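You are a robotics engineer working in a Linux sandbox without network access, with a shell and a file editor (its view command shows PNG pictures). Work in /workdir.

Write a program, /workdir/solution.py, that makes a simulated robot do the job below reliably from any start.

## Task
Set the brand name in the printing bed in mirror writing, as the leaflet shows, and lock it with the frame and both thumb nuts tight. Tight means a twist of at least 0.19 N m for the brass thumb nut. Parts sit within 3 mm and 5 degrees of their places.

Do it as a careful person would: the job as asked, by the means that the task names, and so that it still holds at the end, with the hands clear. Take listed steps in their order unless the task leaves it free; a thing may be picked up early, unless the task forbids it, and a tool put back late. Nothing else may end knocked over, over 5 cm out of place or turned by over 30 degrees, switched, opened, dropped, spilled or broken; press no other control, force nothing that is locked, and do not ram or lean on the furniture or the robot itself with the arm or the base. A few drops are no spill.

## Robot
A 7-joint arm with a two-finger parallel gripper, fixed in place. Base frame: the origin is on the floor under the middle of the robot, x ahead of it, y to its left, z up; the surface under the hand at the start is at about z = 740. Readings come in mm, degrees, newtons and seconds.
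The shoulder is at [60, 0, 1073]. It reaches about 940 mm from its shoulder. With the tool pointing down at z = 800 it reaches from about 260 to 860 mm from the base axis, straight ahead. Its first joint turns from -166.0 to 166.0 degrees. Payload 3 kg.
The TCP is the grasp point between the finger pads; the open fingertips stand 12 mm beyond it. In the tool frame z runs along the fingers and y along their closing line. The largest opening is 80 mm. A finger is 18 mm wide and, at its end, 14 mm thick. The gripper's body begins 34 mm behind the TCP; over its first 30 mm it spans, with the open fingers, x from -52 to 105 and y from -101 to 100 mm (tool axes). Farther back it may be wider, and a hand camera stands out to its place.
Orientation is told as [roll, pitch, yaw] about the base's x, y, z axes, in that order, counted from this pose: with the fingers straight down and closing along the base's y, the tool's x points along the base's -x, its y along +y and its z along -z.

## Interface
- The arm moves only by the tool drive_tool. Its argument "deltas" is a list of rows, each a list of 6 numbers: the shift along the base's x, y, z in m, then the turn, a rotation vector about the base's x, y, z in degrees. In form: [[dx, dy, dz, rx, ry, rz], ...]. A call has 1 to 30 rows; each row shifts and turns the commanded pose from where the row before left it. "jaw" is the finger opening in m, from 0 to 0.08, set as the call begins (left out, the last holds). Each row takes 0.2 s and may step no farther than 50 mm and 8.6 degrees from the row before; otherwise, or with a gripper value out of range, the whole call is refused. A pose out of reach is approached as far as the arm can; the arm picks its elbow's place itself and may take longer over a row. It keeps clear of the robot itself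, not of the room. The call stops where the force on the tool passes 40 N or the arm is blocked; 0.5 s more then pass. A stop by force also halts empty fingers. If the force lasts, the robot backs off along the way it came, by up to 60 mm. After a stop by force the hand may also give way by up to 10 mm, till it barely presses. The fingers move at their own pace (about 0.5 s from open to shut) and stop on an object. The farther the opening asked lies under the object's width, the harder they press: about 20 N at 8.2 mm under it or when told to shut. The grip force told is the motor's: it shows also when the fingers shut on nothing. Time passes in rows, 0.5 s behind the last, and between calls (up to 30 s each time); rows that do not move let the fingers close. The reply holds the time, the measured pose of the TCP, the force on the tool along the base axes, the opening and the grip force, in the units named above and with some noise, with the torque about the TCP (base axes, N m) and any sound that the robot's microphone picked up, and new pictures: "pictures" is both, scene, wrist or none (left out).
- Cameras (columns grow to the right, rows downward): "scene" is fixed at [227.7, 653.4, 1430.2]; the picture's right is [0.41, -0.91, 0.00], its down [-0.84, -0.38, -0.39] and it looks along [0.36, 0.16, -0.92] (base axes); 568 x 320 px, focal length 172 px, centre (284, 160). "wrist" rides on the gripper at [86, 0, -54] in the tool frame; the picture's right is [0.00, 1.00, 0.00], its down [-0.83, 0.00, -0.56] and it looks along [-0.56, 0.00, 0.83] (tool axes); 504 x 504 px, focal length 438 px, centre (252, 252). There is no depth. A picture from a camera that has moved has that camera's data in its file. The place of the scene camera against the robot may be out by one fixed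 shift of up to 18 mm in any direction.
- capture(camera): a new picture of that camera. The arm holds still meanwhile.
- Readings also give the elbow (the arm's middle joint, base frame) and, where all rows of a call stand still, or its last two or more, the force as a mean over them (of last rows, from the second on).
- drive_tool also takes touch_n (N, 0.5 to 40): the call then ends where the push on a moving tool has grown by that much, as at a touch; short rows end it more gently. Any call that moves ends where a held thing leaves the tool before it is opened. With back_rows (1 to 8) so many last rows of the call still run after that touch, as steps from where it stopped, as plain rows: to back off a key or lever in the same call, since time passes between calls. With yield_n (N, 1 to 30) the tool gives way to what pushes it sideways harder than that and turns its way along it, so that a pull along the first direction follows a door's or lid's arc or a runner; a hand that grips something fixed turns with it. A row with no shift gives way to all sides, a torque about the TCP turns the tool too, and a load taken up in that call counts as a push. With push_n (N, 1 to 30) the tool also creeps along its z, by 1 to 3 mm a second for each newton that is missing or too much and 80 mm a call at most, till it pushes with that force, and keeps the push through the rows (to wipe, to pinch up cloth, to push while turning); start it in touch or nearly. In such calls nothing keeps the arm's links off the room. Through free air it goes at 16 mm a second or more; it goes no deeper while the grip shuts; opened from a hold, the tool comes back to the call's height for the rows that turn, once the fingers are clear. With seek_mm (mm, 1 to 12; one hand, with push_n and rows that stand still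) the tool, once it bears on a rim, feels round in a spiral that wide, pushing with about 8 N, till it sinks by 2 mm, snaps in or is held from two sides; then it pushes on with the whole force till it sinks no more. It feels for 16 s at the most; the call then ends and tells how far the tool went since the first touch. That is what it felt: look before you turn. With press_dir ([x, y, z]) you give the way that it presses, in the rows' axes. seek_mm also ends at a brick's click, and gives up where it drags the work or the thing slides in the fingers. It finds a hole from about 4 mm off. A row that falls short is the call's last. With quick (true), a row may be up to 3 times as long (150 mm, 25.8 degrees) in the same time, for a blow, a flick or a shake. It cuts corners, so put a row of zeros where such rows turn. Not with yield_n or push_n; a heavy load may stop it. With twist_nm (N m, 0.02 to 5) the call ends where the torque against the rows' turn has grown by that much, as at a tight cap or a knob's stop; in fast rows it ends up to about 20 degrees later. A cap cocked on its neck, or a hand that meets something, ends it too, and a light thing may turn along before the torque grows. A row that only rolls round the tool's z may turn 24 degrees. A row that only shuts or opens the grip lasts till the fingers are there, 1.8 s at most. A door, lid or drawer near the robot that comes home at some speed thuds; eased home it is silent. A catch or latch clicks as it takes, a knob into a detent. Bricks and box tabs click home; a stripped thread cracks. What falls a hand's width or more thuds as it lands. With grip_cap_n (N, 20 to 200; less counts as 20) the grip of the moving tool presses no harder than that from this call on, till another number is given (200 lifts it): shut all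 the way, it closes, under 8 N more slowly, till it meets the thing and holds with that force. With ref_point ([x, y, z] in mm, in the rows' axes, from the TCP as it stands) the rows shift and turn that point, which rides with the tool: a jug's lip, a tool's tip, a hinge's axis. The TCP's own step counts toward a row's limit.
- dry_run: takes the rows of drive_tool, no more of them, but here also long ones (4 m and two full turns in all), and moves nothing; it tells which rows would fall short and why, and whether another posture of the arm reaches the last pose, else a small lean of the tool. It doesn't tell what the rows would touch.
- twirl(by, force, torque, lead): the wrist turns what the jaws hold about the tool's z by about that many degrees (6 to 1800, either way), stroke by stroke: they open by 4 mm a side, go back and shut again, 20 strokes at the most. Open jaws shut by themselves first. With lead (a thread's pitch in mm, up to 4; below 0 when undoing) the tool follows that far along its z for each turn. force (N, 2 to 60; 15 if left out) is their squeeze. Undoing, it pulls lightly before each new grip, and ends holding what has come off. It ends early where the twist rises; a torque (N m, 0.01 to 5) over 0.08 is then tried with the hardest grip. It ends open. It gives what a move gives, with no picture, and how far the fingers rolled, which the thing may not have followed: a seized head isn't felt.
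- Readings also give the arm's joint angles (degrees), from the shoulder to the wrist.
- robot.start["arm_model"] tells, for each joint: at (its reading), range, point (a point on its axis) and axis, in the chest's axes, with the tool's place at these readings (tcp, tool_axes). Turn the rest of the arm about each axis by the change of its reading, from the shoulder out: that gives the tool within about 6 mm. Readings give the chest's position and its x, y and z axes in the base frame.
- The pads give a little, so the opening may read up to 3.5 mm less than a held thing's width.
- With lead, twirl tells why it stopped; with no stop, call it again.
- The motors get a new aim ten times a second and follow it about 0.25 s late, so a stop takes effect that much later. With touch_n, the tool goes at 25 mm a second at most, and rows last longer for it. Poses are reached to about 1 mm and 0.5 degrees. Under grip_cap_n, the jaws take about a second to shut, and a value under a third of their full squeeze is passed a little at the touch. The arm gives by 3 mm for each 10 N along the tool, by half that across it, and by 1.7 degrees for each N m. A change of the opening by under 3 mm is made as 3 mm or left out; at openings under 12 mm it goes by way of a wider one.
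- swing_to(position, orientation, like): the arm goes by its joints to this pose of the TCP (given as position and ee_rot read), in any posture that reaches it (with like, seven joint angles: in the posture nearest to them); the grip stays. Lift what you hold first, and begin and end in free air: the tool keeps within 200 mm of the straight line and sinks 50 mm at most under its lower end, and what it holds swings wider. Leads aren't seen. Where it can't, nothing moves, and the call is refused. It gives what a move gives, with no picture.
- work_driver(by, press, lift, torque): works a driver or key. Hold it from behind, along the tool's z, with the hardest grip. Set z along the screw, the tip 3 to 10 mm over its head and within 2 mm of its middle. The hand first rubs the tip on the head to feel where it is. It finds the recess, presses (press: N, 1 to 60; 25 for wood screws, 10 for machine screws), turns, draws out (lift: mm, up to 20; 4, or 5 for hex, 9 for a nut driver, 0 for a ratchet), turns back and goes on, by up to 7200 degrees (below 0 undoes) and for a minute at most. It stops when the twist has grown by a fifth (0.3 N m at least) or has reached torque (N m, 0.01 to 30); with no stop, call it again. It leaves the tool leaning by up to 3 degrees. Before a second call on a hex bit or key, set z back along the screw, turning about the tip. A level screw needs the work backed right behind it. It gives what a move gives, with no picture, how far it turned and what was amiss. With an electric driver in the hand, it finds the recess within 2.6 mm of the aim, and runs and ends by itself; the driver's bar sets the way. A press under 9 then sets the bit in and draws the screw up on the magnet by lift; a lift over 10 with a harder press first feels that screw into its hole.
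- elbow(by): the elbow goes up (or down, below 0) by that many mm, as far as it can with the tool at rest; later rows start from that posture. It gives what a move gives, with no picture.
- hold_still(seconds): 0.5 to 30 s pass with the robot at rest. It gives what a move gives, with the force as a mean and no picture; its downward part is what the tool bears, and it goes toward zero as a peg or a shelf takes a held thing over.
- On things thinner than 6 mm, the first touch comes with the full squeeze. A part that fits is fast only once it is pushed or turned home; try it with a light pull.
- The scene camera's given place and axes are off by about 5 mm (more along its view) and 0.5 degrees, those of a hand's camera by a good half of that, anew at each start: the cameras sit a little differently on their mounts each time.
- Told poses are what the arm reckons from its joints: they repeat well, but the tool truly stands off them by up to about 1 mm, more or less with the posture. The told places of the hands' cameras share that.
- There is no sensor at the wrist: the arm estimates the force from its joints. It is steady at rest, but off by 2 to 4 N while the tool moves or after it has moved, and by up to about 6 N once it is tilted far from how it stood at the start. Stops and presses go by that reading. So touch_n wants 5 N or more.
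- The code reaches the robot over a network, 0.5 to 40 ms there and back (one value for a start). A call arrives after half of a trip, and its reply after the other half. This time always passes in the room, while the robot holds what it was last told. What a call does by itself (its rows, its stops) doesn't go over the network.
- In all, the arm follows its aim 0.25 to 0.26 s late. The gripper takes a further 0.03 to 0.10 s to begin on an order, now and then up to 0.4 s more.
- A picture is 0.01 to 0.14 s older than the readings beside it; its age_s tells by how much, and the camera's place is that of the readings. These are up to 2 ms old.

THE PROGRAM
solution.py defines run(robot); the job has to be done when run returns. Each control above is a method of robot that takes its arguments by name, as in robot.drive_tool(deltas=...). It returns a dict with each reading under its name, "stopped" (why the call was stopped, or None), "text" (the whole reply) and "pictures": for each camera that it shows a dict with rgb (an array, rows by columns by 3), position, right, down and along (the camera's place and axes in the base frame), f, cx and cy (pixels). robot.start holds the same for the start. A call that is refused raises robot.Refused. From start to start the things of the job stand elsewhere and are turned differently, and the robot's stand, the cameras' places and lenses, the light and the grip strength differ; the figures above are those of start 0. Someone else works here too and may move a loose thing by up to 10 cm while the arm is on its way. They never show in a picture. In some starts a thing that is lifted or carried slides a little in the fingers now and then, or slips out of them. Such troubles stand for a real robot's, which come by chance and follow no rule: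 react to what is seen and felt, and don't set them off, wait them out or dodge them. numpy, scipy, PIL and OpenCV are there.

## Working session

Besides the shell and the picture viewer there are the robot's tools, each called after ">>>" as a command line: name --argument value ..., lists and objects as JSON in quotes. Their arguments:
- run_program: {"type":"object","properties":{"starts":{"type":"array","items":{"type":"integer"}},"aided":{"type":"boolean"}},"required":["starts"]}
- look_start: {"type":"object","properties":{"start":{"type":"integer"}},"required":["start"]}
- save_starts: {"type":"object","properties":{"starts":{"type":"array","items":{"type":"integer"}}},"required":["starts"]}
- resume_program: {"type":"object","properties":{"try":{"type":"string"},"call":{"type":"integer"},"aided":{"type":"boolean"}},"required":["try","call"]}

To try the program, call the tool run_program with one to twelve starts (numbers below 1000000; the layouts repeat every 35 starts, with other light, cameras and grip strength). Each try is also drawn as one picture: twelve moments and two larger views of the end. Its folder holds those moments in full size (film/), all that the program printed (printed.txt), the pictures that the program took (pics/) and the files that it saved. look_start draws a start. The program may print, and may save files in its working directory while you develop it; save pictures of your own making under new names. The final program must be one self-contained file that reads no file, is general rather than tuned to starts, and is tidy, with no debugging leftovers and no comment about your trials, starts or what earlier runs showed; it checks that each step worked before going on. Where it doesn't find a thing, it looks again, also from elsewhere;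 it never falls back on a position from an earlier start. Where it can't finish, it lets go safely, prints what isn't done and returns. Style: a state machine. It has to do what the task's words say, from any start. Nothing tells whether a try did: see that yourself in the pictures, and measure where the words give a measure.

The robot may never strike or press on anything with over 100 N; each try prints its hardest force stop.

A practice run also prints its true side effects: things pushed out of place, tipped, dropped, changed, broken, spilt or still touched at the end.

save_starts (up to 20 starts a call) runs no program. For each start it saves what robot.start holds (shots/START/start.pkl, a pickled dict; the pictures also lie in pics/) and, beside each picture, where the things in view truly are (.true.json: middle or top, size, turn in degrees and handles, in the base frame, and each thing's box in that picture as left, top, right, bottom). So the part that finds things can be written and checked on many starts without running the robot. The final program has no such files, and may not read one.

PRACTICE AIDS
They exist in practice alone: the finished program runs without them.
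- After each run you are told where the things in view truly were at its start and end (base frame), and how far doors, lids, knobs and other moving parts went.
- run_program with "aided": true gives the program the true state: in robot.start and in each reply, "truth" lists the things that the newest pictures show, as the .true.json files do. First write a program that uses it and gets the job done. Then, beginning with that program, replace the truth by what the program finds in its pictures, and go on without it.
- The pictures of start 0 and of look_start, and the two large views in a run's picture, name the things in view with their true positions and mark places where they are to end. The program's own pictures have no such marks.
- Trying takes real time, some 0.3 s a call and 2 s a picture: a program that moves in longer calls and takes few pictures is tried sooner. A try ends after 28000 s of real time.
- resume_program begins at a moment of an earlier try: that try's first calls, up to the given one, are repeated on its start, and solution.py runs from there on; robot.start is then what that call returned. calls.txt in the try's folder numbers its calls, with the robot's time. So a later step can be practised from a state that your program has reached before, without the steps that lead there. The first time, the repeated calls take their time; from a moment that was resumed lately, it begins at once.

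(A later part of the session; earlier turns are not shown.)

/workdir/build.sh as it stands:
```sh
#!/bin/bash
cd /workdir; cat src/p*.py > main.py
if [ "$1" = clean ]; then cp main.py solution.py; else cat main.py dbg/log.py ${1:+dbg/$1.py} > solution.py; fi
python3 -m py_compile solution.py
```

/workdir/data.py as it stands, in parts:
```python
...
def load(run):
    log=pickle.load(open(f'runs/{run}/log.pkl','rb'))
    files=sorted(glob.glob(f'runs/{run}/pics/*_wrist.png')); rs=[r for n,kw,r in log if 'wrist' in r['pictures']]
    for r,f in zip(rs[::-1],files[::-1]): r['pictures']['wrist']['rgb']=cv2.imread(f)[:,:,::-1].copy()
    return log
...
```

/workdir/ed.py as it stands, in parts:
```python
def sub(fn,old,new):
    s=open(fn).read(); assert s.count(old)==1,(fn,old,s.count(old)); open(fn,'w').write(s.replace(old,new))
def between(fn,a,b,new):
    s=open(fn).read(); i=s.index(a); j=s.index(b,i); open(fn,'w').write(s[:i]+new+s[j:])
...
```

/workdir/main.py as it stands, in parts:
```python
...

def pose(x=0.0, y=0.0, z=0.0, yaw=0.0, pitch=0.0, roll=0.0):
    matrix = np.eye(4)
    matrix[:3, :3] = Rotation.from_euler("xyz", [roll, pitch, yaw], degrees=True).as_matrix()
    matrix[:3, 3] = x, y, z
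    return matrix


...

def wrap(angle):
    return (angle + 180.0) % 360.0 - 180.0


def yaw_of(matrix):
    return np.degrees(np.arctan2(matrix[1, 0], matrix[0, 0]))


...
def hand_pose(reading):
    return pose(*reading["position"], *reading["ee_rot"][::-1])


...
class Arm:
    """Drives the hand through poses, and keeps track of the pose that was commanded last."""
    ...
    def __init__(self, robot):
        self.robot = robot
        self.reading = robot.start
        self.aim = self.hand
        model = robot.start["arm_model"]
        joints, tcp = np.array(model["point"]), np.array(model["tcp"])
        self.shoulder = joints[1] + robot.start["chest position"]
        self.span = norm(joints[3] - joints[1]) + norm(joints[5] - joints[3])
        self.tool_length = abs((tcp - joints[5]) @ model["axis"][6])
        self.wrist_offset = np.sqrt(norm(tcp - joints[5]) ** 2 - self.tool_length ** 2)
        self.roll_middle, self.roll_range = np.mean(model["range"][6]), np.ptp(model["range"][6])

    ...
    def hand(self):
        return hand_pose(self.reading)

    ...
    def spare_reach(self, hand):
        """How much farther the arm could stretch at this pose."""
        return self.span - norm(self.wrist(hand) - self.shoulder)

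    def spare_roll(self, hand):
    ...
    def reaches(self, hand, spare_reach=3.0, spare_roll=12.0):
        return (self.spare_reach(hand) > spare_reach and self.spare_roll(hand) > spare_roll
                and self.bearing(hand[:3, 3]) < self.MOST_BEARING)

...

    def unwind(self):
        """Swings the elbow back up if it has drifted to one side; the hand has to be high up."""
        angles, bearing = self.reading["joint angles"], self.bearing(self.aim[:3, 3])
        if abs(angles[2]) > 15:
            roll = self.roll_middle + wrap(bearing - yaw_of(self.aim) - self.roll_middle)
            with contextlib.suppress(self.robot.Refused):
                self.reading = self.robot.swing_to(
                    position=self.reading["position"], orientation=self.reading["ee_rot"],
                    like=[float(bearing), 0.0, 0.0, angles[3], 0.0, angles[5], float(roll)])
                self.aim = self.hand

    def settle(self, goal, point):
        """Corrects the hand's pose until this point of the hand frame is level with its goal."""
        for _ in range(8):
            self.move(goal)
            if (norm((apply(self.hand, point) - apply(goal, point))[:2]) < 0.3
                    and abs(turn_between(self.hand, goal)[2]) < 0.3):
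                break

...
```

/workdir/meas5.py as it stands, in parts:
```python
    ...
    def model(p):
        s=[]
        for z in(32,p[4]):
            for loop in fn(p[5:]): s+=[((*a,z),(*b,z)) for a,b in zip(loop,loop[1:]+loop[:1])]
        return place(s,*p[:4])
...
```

```bash
cd /workdir && cat dbg/log.py dbg/drops.py t_plan.py t_sil3.py t_bend.py ed.py resume.py
```

```text
import zlib as _zlib, pickle as _pickle, time as _time, traceback as _tb, builtins as _b, functools as _ft
_STATES={}
def say(*a):
    with open('say.txt','a') as f: _b.print(f'[{len(ROBOT.log)-1}]',*a,file=f)
def _p(M):
    return '('+' '.join('%.1f'%v for v in M[:3,3])+' | '+' '.join('%.1f'%v for v in Rotation.from_matrix(M[:3,:3]).as_euler('xyz',degrees=True))+')'
class _Logged:
    def __init__(s,robot):
        s._r=robot; s.start=robot.start; s.Refused=robot.Refused; s.log=[('start',{},s._strip(robot.start))]
    def _strip(s,r):
        r=dict(r); r['pictures']={k:{**v,'rgb':None} for k,v in r.get('pictures',{}).items()}; return r
    def __getattr__(s,name):
        def call(**kw):
            r=getattr(s._r,name)(**kw); s.log.append((name,kw,s._strip(r)))
            if name not in ('drive_tool',): say('   ',name,r['position'],np.round(s.log[-2][2]['joint angles']),np.round(r['joint angles']),r['stopped'] or '')
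            elif r['stopped'] or r.get('heard'): say('    stop:',('touch' if 'as much as was asked' in (r['stopped'] or '') else (r['stopped'] or '')[:110]),r['position'],r['force'],r['grip_width'],r.get('heard') or '')
            return r
        return call
def _votes(sc):
    return None if sc.cells is None else (sc.cells[0,0,0].copy(),sc.votes.shape,_zlib.compress(np.int8(np.clip(np.round(sc.votes*2),-120,120)).tobytes(),3))
def _unvotes(sc,v):
    if v is None: return
    steps=np.arange(0,1401.,5); g=np.meshgrid(steps,sc.LEVELS-4,steps); sc.cells=v[0]+np.stack([g[0],g[2],g[1]],-1)
    sc.votes=np.frombuffer(_zlib.decompress(v[2]),np.int8).reshape(v[1])/2.
def _wrap_state(n):
    f=getattr(Job,n)
    def g(self):
        global JOB; JOB=self
        _STATES[len(ROBOT.log)-1,n]=_pickle.dumps(({k:v for k,v in vars(self).items() if k not in ('robot','arm','scene','planner','camera','grasp')},self.grasp and tuple(self.grasp),{k:v for k,v in vars(self.scene).items() if k not in ('cells','votes')},self.camera.told_mount,self.camera.mount,{k:v for k,v in vars(self.arm).items() if k not in ('robot','reading')},_votes(self.scene),self.planner.tried))
        say(n.upper(),self.part or '', 't=%.0f'%self.arm.reading['t'])
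        try: r=f(self)
        except Exception as e: say('  !!',type(e).__name__,e); raise
        if n in ('locate','search') and self.part in self.scene.loose: say('    at',_p(inv(self.scene.bed)@self.scene.loose[self.part]),*(('grasp',_p(self.grasp.hand),self.grasp[1:],'cost %.0f'%_COST[0]) if r is State.PICK and self.grasp else ()),_true(self))
        if n=='shift': say('    to',_p(inv(self.scene.bed)@self.scene.loose[self.part]),_true(self))
        if n=='pick': say('    width',self.arm.opening,'force',self.arm.reading['grip_force'],self.arm.reading['force'])
        if n=='set' and self.part in self.scene.seated: pass
        if n=='calibrate': say('    table %.1f'%self.scene.table,'mount',_p(inv(self.camera.told_mount)@self.camera.mount),'leaflet',self.scene.leaflet is not None)
        if n=='survey': say('    loose',list(self.scene.loose))
        return r
    setattr(Job,n,g)
for _s in State:
    if _s.name not in ('DONE','CHOOSE'): _wrap_state(_s.name.lower())
_LAST=[]; _COST=[0]
def _true(job):
    name=job.part; key=f'letter {name.lower()} block' if name in BRAND else 'frame' if name=='frame' else 'nut'
    for _,_,r in ROBOT.log[::-1]:
        T=[t for t in r.get('truth',[]) if key in t['name']]
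        if T: return 'TRUE '+' '.join(str((np.round(apply(inv(job.scene.bed),t['centre']),1).tolist(),round(wrap(t['yaw']-yaw_of(job.scene.bed))),t.get('tilt'))) for t in T)
    return ''
_pg=Job.plan_grasp
def _plan(self):
    _COST[0]=_pg(self); return _COST[0]
Job.plan_grasp=_plan
_sf=Silhouettes.find
def _find(self,*a):
    r=_sf(self,*a); say('    silhouette',len(self.views),None if r is None else 'like %.2f tilt %.0f'%(self.likeness(r),tilt_of(r))); return r
Silhouettes.find=_find
_rh=Job.refit_held
def _refit_held(self,view):
    old=self.held; _rh(self,view); m=_fh(view,SHAPES[self.part],self.held,(.01,)*6); say('    held',_p(self.held),'change',_p(self.held@inv(old)),'m%.2f s%.2f'%m[1:])
Job.refit_held=_refit_held
_fh=fit_held
def fit_held(view,shape,guess,*a):
    r=_fh(view,shape,guess,*a); _LAST[:]=[r]; return r
_rb=Job.refit_bed
def _refit_bed(self,view):
    old=self.scene.bed; r=_rb(self,view); say('    bed change',_p(inv(old)@r),'m%.2f s%.2f'%_LF[0][1:]); return r
Job.refit_bed=_refit_bed
_ss=Job.seen_seated
def _seen(self,view,name):
    r=_ss(self,view,name); f=_LF[0]
    if r is None or name==self.part or self.part=='frame': say('    seated',len(view),name,'NO' if r is None else 'ok',_p(inv(self.scene.bed@seats_of(name)[0])@f.pose),'m%.2f'%f.matched)
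    return r
Job.seen_seated=_seen
_LF=[None]; _fit=fit
def fit(*a,**k):
    r=_LF[0]=_fit(*a,**k); return r
_tw0=Arm.twist
_TW=[]
def _twist(self,*a):
    r=_tw0(self,*a); _TW.append('%.2f'%r)
    if len(_TW)==12: say('    twist',*_TW,ROBOT.log[-2][2]['grip_force']); _TW.clear()
    return r
Arm.twist=_twist
_st0=Arm.stroke
def _stroke(self,**k):
    r=_st0(self,**k); L=[x[2] for x in ROBOT.log[-5:]]; say('    stroke',r,[x['grip_width'] for x in L],[x['moment'][2] for x in L],L[-1]['force'],L[-1]['position'],L[-1]['grip_force']); return r
Arm.stroke=_stroke
_jg=Arm.jiggle
def _jig(self,*a):
    say('    jiggle'); return _jg(self,*a)
Arm.jiggle=_jig
_run=globals().get('run')
def run(robot):
    global ROBOT
    ROBOT=r=_Logged(robot); t=_time.time()
    try: (globals().get('experiment') or _run)(r)
    except Exception: say(_tb.format_exc()); raise
    finally:
        _pickle.dump(r.log,open('log.pkl','wb')); print('real',round(_time.time()-t),'cpu',round(_time.process_time()),'calls',len(r.log))
        _pickle.dump(_STATES,open('states.pkl','wb'))
        if 'JOB' in globals(): _pickle.dump((JOB.scene.table,JOB.scene.bed,JOB.scene.leaflet,JOB.camera.mount),open('cal.pkl','wb'))


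# harness: lets parts fall on purpose over the bed
def experiment(robot):
    rng=np.random.default_rng(int(robot.start['pictures']['wrist']['rgb'].sum())%100000)
    todo=set(rng.choice(list(BRAND),DROP_LETTERS,replace=False))|set(DROP_OTHERS)
    say('DROPS',sorted(todo))
    tr=Job.travel
    def travel(self,goal,**o):
        if self.held is not None and self.part in todo and o.get('picture'):
            todo.discard(self.part)
            way=self.planner.way(goal,self.arm.opening,[(SHAPES[self.part],self.held)])
            d=rng.uniform(0,60); k=max(i for i,h in enumerate(way) if i==0 or apart(h,goal)>d)
            a,b=way[k],way[min(k+1,len(way)-1)]
            at=self.arm.line(a,b,3.0); at=at[rng.integers(len(at))]
            self.arm.follow(way[:k+1]+[at]); self.arm.set_jaw(self.arm.opening+rng.uniform(2,8)); self.arm.set_jaw(0.0)
            say('  DROPPED',self.part,'at',_p(inv(self.scene.bed)@self.arm.hand@self.held))
            raise Setback('dropped on purpose')
        return tr(self,goal,**o)
    Job.travel=travel
    Job(robot).run()
DROP_LETTERS=2; DROP_OTHERS=['frame',*NUTS]
from data import *
import time,sys
def desc(g):
    r=Rotation.from_matrix(g.hand[:3,:3]).as_euler('xyz',degrees=True)
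    return f"{'SET' if g.sets else 'shift'} w{g.width:.0f} o{g.opening:.0f} xyz{g.hand[0,3]:.0f},{g.hand[1,3]:.0f},{g.hand[2,3]:.0f} rpy{r[0]:.0f},{r[1]:.0f},{r[2]:.0f}"
for run in [r for r in SURVEYS if len(sys.argv)<2 or r.split('start')[1] in sys.argv[1:]]:
    d=survey(run); sc=scene_of(d); pl=Planner(d['arm'],sc); out=[]; t0=time.time()
    for n in [*BRAND,'frame',*NUTS]:
        P=sc.loose[n]; g,c=pl.best_grasp(n,P,[*moving_grasps(n),*setting_grasps(n)])
        if not g: out.append(f'{n}:NONE')
        elif c>8 or not g.sets:
                o=f'{n}:{c:.0f} {desc(g)}'
                if not g.sets:
                    d['arm'].aim=raised(P@g.hand,60); t=time.time()
                    F=pl.free_place(n,inv(squared(g.hand)),g.opening)
                    o+=' -> '+('NOWHERE' if F is None else f'{apart(F,P):.0f}mm {wrap(yaw_of(F)-yaw_of(P)):.0f}deg tilt{tilt_of(F):.0f}')+f' {time.time()-t:.1f}s'
                out.append(o)
        sc.take(n); sc.seat(n)
    print(run[4:],f'{time.time()-t0:.0f}s',' | '.join(out),flush=True)
# offline test of the search on all logged SEARCH states
from data import *
import sys,time,multiprocessing as mp
def cases(pat):
    for r in sorted(glob.glob('runs/'+pat)):
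        if not os.path.exists(r+'/states.pkl'): continue
        for k in pickle.load(open(r+'/states.pkl','rb')):
            if k[1]=='search': yield r[5:],k[0]
def restore(run,call,state='search'):
    import zlib
    S=pickle.load(open(f'runs/{run}/states.pkl','rb')); log=load(run)
    job_vars,grasp,scene_vars,told,mount,arm_vars,v,tried=pickle.loads(S[call,state])
    class R: start=log[0][2]
    job=Job(R); vars(job).update(job_vars); vars(job.scene).update(scene_vars); job.camera.told_mount,job.camera.mount=told,mount
    job.grasp=grasp and Grasp(*grasp); job.planner.tried=tried; sc=job.scene; job.arm.aim=arm_vars['aim']; job.arm.reading=log[call][2]
    if v is not None:
        steps=np.arange(0,1401.,5); g=np.meshgrid(steps,sc.LEVELS-4,steps); sc.cells=v[0]+np.stack([g[0],g[2],g[1]],-1)
        sc.votes=np.frombuffer(zlib.decompress(v[2]),np.int8).reshape(v[1])/2.
    end=min([k[0] for k in S if k[0]>call],default=len(log)-1)
    R=[x[2] for x in log[call+1:end+1] if 'wrist' in x[2]['pictures']]
    return job,[View(r,job.camera) for r in R],log[:end+1]
def truth(job,log):
    name=job.part; key=f'letter {name.lower()} block' if name in BRAND else 'frame' if name=='frame' else 'nut'
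    return [t for _,_,r in log[-4:] for t in r.get('truth',[]) if key in t['name']]
def one(a):
    run,call=a
    try: job,V,log=restore(run,call)
    except Exception as e: return None
    if job.part=='frame' or len(V)<2: return None
    sc=job.scene; name=job.part; near=sc.loose[name][:3,3]; T=truth(job,log); t0=time.time()
    seen=name in job.observe(V)
    P0=sc.loose.pop(name)
    f=Silhouettes(V,SHAPES[name],sc) if len(sys.argv)>0 and 'scene' in Silhouettes.__init__.__code__.co_varnames else Silhouettes(V,SHAPES[name],sc.things(),sc.table)
    P=f.find(near,180); out=f'{run}:{call} {name[:6]:6} '
    def cmp(P):
        c=apply(P,[0,0,16 if name in BRAND else 7]); t=min(T,key=lambda t:norm(t['centre']-c)) if T else None
        return 'tilt %3.0f'%tilt_of(P)+(' err %5.1f dtilt %4.0f'%(norm(t['centre']-c),tilt_of(P)-t['tilt']) if t else ' NO TRUTH')
    out+=('seen '+cmp(P0) if seen else '').ljust(36)+' | '+('None' if P is None else 'like %.2f '%f.likeness(P)+cmp(P)).ljust(42)
    return out+' | '+' '.join(sorted({'%s t%d'%(np.round(apply(inv(sc.bed),t['centre'])).astype(int),t['tilt']) for t in T[-2:]}))[:60]+' %.0fs'%(time.time()-t0)
if __name__=='__main__':
    C=[c for p in sys.argv[1:] for c in ([(p.split(':')[0],int(p.split(':')[1]))] if ':' in p else cases(p))]
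    with mp.Pool() as p:
        for o in p.imap(one,C):
            if o: print(o,flush=True)
import pickle,glob,numpy as np
from main import *
from plot import *
def bend(arm,hand,U,F):
    way=arm.wrist(hand)-arm.shoulder; d=min(norm(way),U+F)
    dip=np.degrees(np.arccos((d*d+F*F-U*U)/(2*d*F))-np.arctan2(way[2],norm(way[:2])))
    x,y,z=pose(yaw=-np.degrees(np.arctan2(way[1],way[0])))[:3,:3]@hand[:3,2]
    return np.degrees(np.arctan2(z,-x))-dip-12.1, np.degrees(np.arcsin(y))
rows=[]
for r in sorted(glob.glob('runs/02[2367]_*')):
    log=pickle.load(open(r+'/log.pkl','rb'))
    class R: start=log[0][2]
    arm=Arm(R); P=np.array(R.start['arm_model']['point']); U,F=norm(P[3]-P[1]),norm(P[5]-P[3])
    for i,x in enumerate(log):
        h=hand_pose(x[2]); J=x[2]['joint angles']; b,s=bend(arm,h,U,F)
        rows.append((b,s,J[4],J[5],J[2],'out of reach' in x[2]['text'],int(r[5:8]),int(r.split('start')[1]),i,tilt_of(h),arm.spare_roll(h),164-abs(J[6]+45)))
A=np.array(rows,float); np.save('v/bend.npy',A)
k=(abs(A[:,1])<3)&(abs(A[:,2])<10)
save([scatter(A[k,0],A[k,3],title='bend vs j6'),scatter(A[:,0],A[:,1],abs(A[:,2])/170,marks=A[:,5]>0,title='bend, side, |j5|'),scatter(A[:,10],A[:,11],abs(A[:,1])/50,marks=A[:,5]>0,title='spare roll model/true, side')])
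for run in sorted(set(map(tuple,A[:,6:8]))):
    B=A[(A[:,6:8]==run).all(1)]; k=B[:,0].argmin()
    if B[k,0]<0: print(run,'bend %.0f side %.0f j5 %.0f j6 %.0f call %d tilt %.0f'%tuple(B[k,[0,1,2,3,8,9]]),'oor',int(B[:,5].sum()))
def sub(fn,old,new):
    s=open(fn).read(); assert s.count(old)==1,(fn,old,s.count(old)); open(fn,'w').write(s.replace(old,new))
def between(fn,a,b,new):
    s=open(fn).read(); i=s.index(a); j=s.index(b,i); open(fn,'w').write(s[:i]+new+s[j:])
p1,p2,p3,p4,p5,p6=['src/'+n+'.py' for n in 'p1_shapes p2_vision p3_find p4_arm p5_scene p6_job'.split()]
# python3 resume.py RUN CALL [state] : builds solution.py that goes on from that state
import pickle,sys,base64,os,zlib
run,call=sys.argv[1],int(sys.argv[2]); S=pickle.load(open(f'runs/{run}/states.pkl','rb'))
keys=[k for k in S if k[0]==call and (len(sys.argv)<4 or k[1]==sys.argv[3])]; k=keys[0]; print(k)
import numpy as np
from PIL import Image
start=pickle.load(open(f'runs/{run}/log.pkl','rb'))[0][2]
open('dbg/_resume.py','w').write(f'''
def experiment(robot):
    import base64,zlib
    job_vars,grasp,scene_vars,told,mount,arm_vars,votes,tried=_pickle.loads(zlib.decompress(base64.b64decode({base64.b64encode(zlib.compress(S[k]))!r})))
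    now=robot.start; robot.start=_pickle.loads(base64.b64decode({base64.b64encode(pickle.dumps(start))!r}))
    job=Job(robot); robot.start=job.arm.reading=now
    vars(job).update(job_vars); job.grasp=grasp and Grasp(*grasp); vars(job.scene).update(scene_vars); vars(job.arm).update(arm_vars)
    _unvotes(job.scene,votes); job.planner.tried=tried
    job.camera.told_mount,job.camera.mount=told,mount
    globals().get('tweak',lambda j:0)(job)
    job.run(State.{(sys.argv[4] if len(sys.argv)>4 else k[1]).upper()})
''')
os.system('./build.sh _resume')
```

```bash
cd /workdir && cat > e1.py <<'EOF'
from ed import *
# ---- geometry
sub(p1,'''def pose(x=0.0,''','''UP = np.array([0.0, 0.0, 1.0])


def pose(x=0.0,''')
sub(p1,'''def wrap(angle):''','''def unit(vectors):
    return vectors / (norm(vectors, axis=-1, keepdims=True) + 1e-12)


def wrap(angle):''')
# ---- arm
sub(p4,'''        self.span = norm(joints[3] - joints[1]) + norm(joints[5] - joints[3])
''','''        self.upper_arm, self.forearm = norm(joints[3] - joints[1]), norm(joints[5] - joints[3])
        self.forearm_skew = np.arccos(abs(unit(joints[5] - joints[3]) @ model["axis"][4]))
        self.least_bend = model["range"][5][0]
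''')
sub(p4,'''        return self.span - norm(self.wrist(hand) - self.shoulder)
''','''        return self.upper_arm + self.forearm - norm(self.wrist(hand) - self.shoulder)

    def spare_bend(self, hand):
        """How much farther the wrist could bend outward at this pose, with the elbow up."""
        wrist = self.wrist(hand)
        way, length = wrist - self.shoulder, norm(wrist - self.shoulder)
        cosine = (length ** 2 + self.forearm ** 2 - self.upper_arm ** 2) / (2 * length * self.forearm)
        dip = np.arccos(np.clip(cosine, -1, 1)) - np.arcsin(way[2] / length) + self.forearm_skew
        x, _, z = pose(yaw=-self.bearing(wrist))[:3, :3] @ hand[:3, 2]
        return np.degrees(np.arctan2(z, -x) - dip) - self.least_bend
''')
sub(p4,'''                and self.bearing(hand[:3, 3]) < self.MOST_BEARING)''','''                and self.spare_bend(hand) > 8.0 and self.bearing(hand[:3, 3]) < self.MOST_BEARING)''')
between(p4,'''    def unwind(self):''','''    def settle(''','''    def unwind(self):
        """Swings the arm back if elbow or wrist have drifted aside; the hand has to be high up."""
        angles, bearing = self.reading["joint angles"], self.bearing(self.aim[:3, 3])
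        if abs(angles[2]) > 15 or abs(angles[4]) > 90:
            bend = self.least_bend + self.spare_bend(self.aim)
            roll = self.roll_middle + wrap(bearing - yaw_of(self.aim) - self.roll_middle)
            with contextlib.suppress(self.robot.Refused):
                self.reading = self.robot.swing_to(
                    position=self.reading["position"], orientation=self.reading["ee_rot"],
                    like=np.array([bearing, 0, 0, angles[3], 0, bend, roll]).tolist())
                self.aim = self.hand

''')
EOF
python3 e1.py && ./build.sh && cat > t_b2.py <<'EOF'
import pickle,glob,numpy as np
from main import *
for r in sorted(glob.glob('runs/02[67]_*')):
    log=pickle.load(open(r+'/log.pkl','rb'))
    class R: start=log[0][2]
    arm=Arm(R); A=np.array([(arm.spare_bend(hand_pose(x[2]))+arm.least_bend,*x[2]['joint angles']) for x in log])
    k=(abs(A[:,3])<10)&(abs(A[:,5])<10)
    print(r[5:],'skew %.1f'%np.degrees(arm.forearm_skew),arm.least_bend,'err %.1f +- %.1f'%((A[k,0]-A[k,6]).mean(),(A[k,0]-A[k,6]).std()),'min bend %.0f'%A[:,0].min(),'max|j5| %.0f'%abs(A[:,5]).max())
EOF
python3 t_b2.py; cat data.py
```

```text
026_start1 skew 12.1 -33.0 err -0.1 +- 0.1 min bend 14 max|j5| 46
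026_start10 skew 12.1 -33.0 err -0.1 +- 0.1 min bend 10 max|j5| 47
026_start11 skew 12.1 -33.0 err 0.0 +- 0.1 min bend 10 max|j5| 68
026_start12 skew 12.1 -33.0 err -0.1 +- 0.1 min bend 6 max|j5| 44
026_start13 skew 12.1 -33.0 err -0.1 +- 0.1 min bend 9 max|j5| 54
026_start14 skew 12.1 -33.0 err -0.1 +- 0.1 min bend 13 max|j5| 32
026_start15 skew 12.1 -33.0 err -0.1 +- 0.1 min bend 17 max|j5| 44
026_start16 skew 12.1 -33.0 err -0.1 +- 0.1 min bend 4 max|j5| 40
026_start17 skew 12.1 -33.0 err -0.1 +- 0.1 min bend 8 max|j5| 43
026_start2 skew 12.1 -33.0 err -0.1 +- 0.1 min bend 10 max|j5| 47
026_start27 skew 12.1 -33.0 err -0.1 +- 0.1 min bend 4 max|j5| 55
026_start5 skew 12.1 -33.0 err -0.2 +- 0.2 min bend 18 max|j5| 39
027_start0 skew 12.1 -33.0 err -0.1 +- 0.1 min bend -62 max|j5| 158
027_start18 skew 12.1 -33.0 err -0.1 +- 0.1 min bend -5 max|j5| 56
027_start20 skew 12.1 -33.0 err -0.1 +- 0.1 min bend -76 max|j5| 164
027_start21 skew 12.1 -33.0 err -0.1 +- 0.1 min bend 18 max|j5| 30
027_start23 skew 12.1 -33.0 err -0.1 +- 0.1 min bend -68 max|j5| 164
027_start24 skew 12.1 -33.0 err -0.1 +- 0.1 min bend -54 max|j5| 135
027_start25 skew 12.1 -33.0 err -0.1 +- 0.1 min bend -77 max|j5| 164
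027_start28 skew 12.1 -33.0 err -0.1 +- 0.2 min bend -62 max|j5| 162
027_start29 skew 12.1 -33.0 err -0.1 +- 0.1 min bend -63 max|j5| 153
027_start3 skew 12.1 -33.0 err -0.1 +- 0.1 min bend 8 max|j5| 40
027_start31 skew 12.1 -33.0 err -0.2 +- 0.2 min bend 13 max|j5| 56
027_start7 skew 12.1 -33.0 err -0.1 +- 0.1 min bend -72 max|j5| 146
from main import *
import pickle,glob,os,re
def load(run):
    log=pickle.load(open(f'runs/{run}/log.pkl','rb'))
    files=sorted(glob.glob(f'runs/{run}/pics/*_wrist.png')); rs=[r for n,kw,r in log if 'wrist' in r['pictures']]
    for r,f in zip(rs[::-1],files[::-1]): r['pictures']['wrist']['rgb']=cv2.imread(f)[:,:,::-1].copy()
    return log
def truths(log):
    T=[]
    for n,kw,r in log:
        for t in r.get('truth',[]):
            if not any(u['name']==t['name'] and u['centre']==t['centre'] for u in T): T.append(t)
    return T
SURVEYS=sorted(os.path.basename(p) for p in glob.glob('runs/01[01]_start*'))
def survey(run):
    fn=f'v/{run}.pkl'
    log=load(run); cam=Camera(log[0][2])
    pics=[r for n,kw,r in log[1:] if 'wrist' in r['pictures']]
    V=[View(r,cam) for r in pics]
    if os.path.exists(fn): bed,leaf,cam.mount=pickle.load(open(fn,'rb'))
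    else:
        bed=find_bed(V[-17],740.,BED); leaf=find_leaflet(V[-16],bed)
        touch=[r for n,kw,r in log if 'touch_n' in kw][0]; 
        bed=calibrate(V[-15:-12],bed,4).pose; bed[2,3]=touch['position'][2]-34
        bed=calibrate(V[-15:-10],bed,0).pose
        pickle.dump((bed,leaf,cam.mount),open(fn,'wb'))
    class R: start=log[0][2]
    return dict(views=V[-10:],all=V,bed=bed,leaflet=leaf,table=bed[2,3],truth=truths(log),arm=Arm(R),camera=cam)
def scene_of(d):
    sc=Scene(d['table']); sc.bed=d['bed']; sc.leaflet=d['leaflet']; best={}; nuts=[]
    for v in d['views']:
        for l,f in find_blocks(v,sc.table):
            if l not in best or f.matched>best[l].matched: best[l]=f
        for f in find_nuts(v,sc.table):
            if all(apart(f.pose,n)>10 for n in nuts): nuts.append(f.pose)
    sc.loose={l:f.pose for l,f in best.items()}; sc.loose.update(zip(NUTS,nuts)); sc.loose['frame']=find_frame(d['views'],sc.table+15).pose
    sc.carve(d["views"]+d["all"][-15:-12])
    return sc
```

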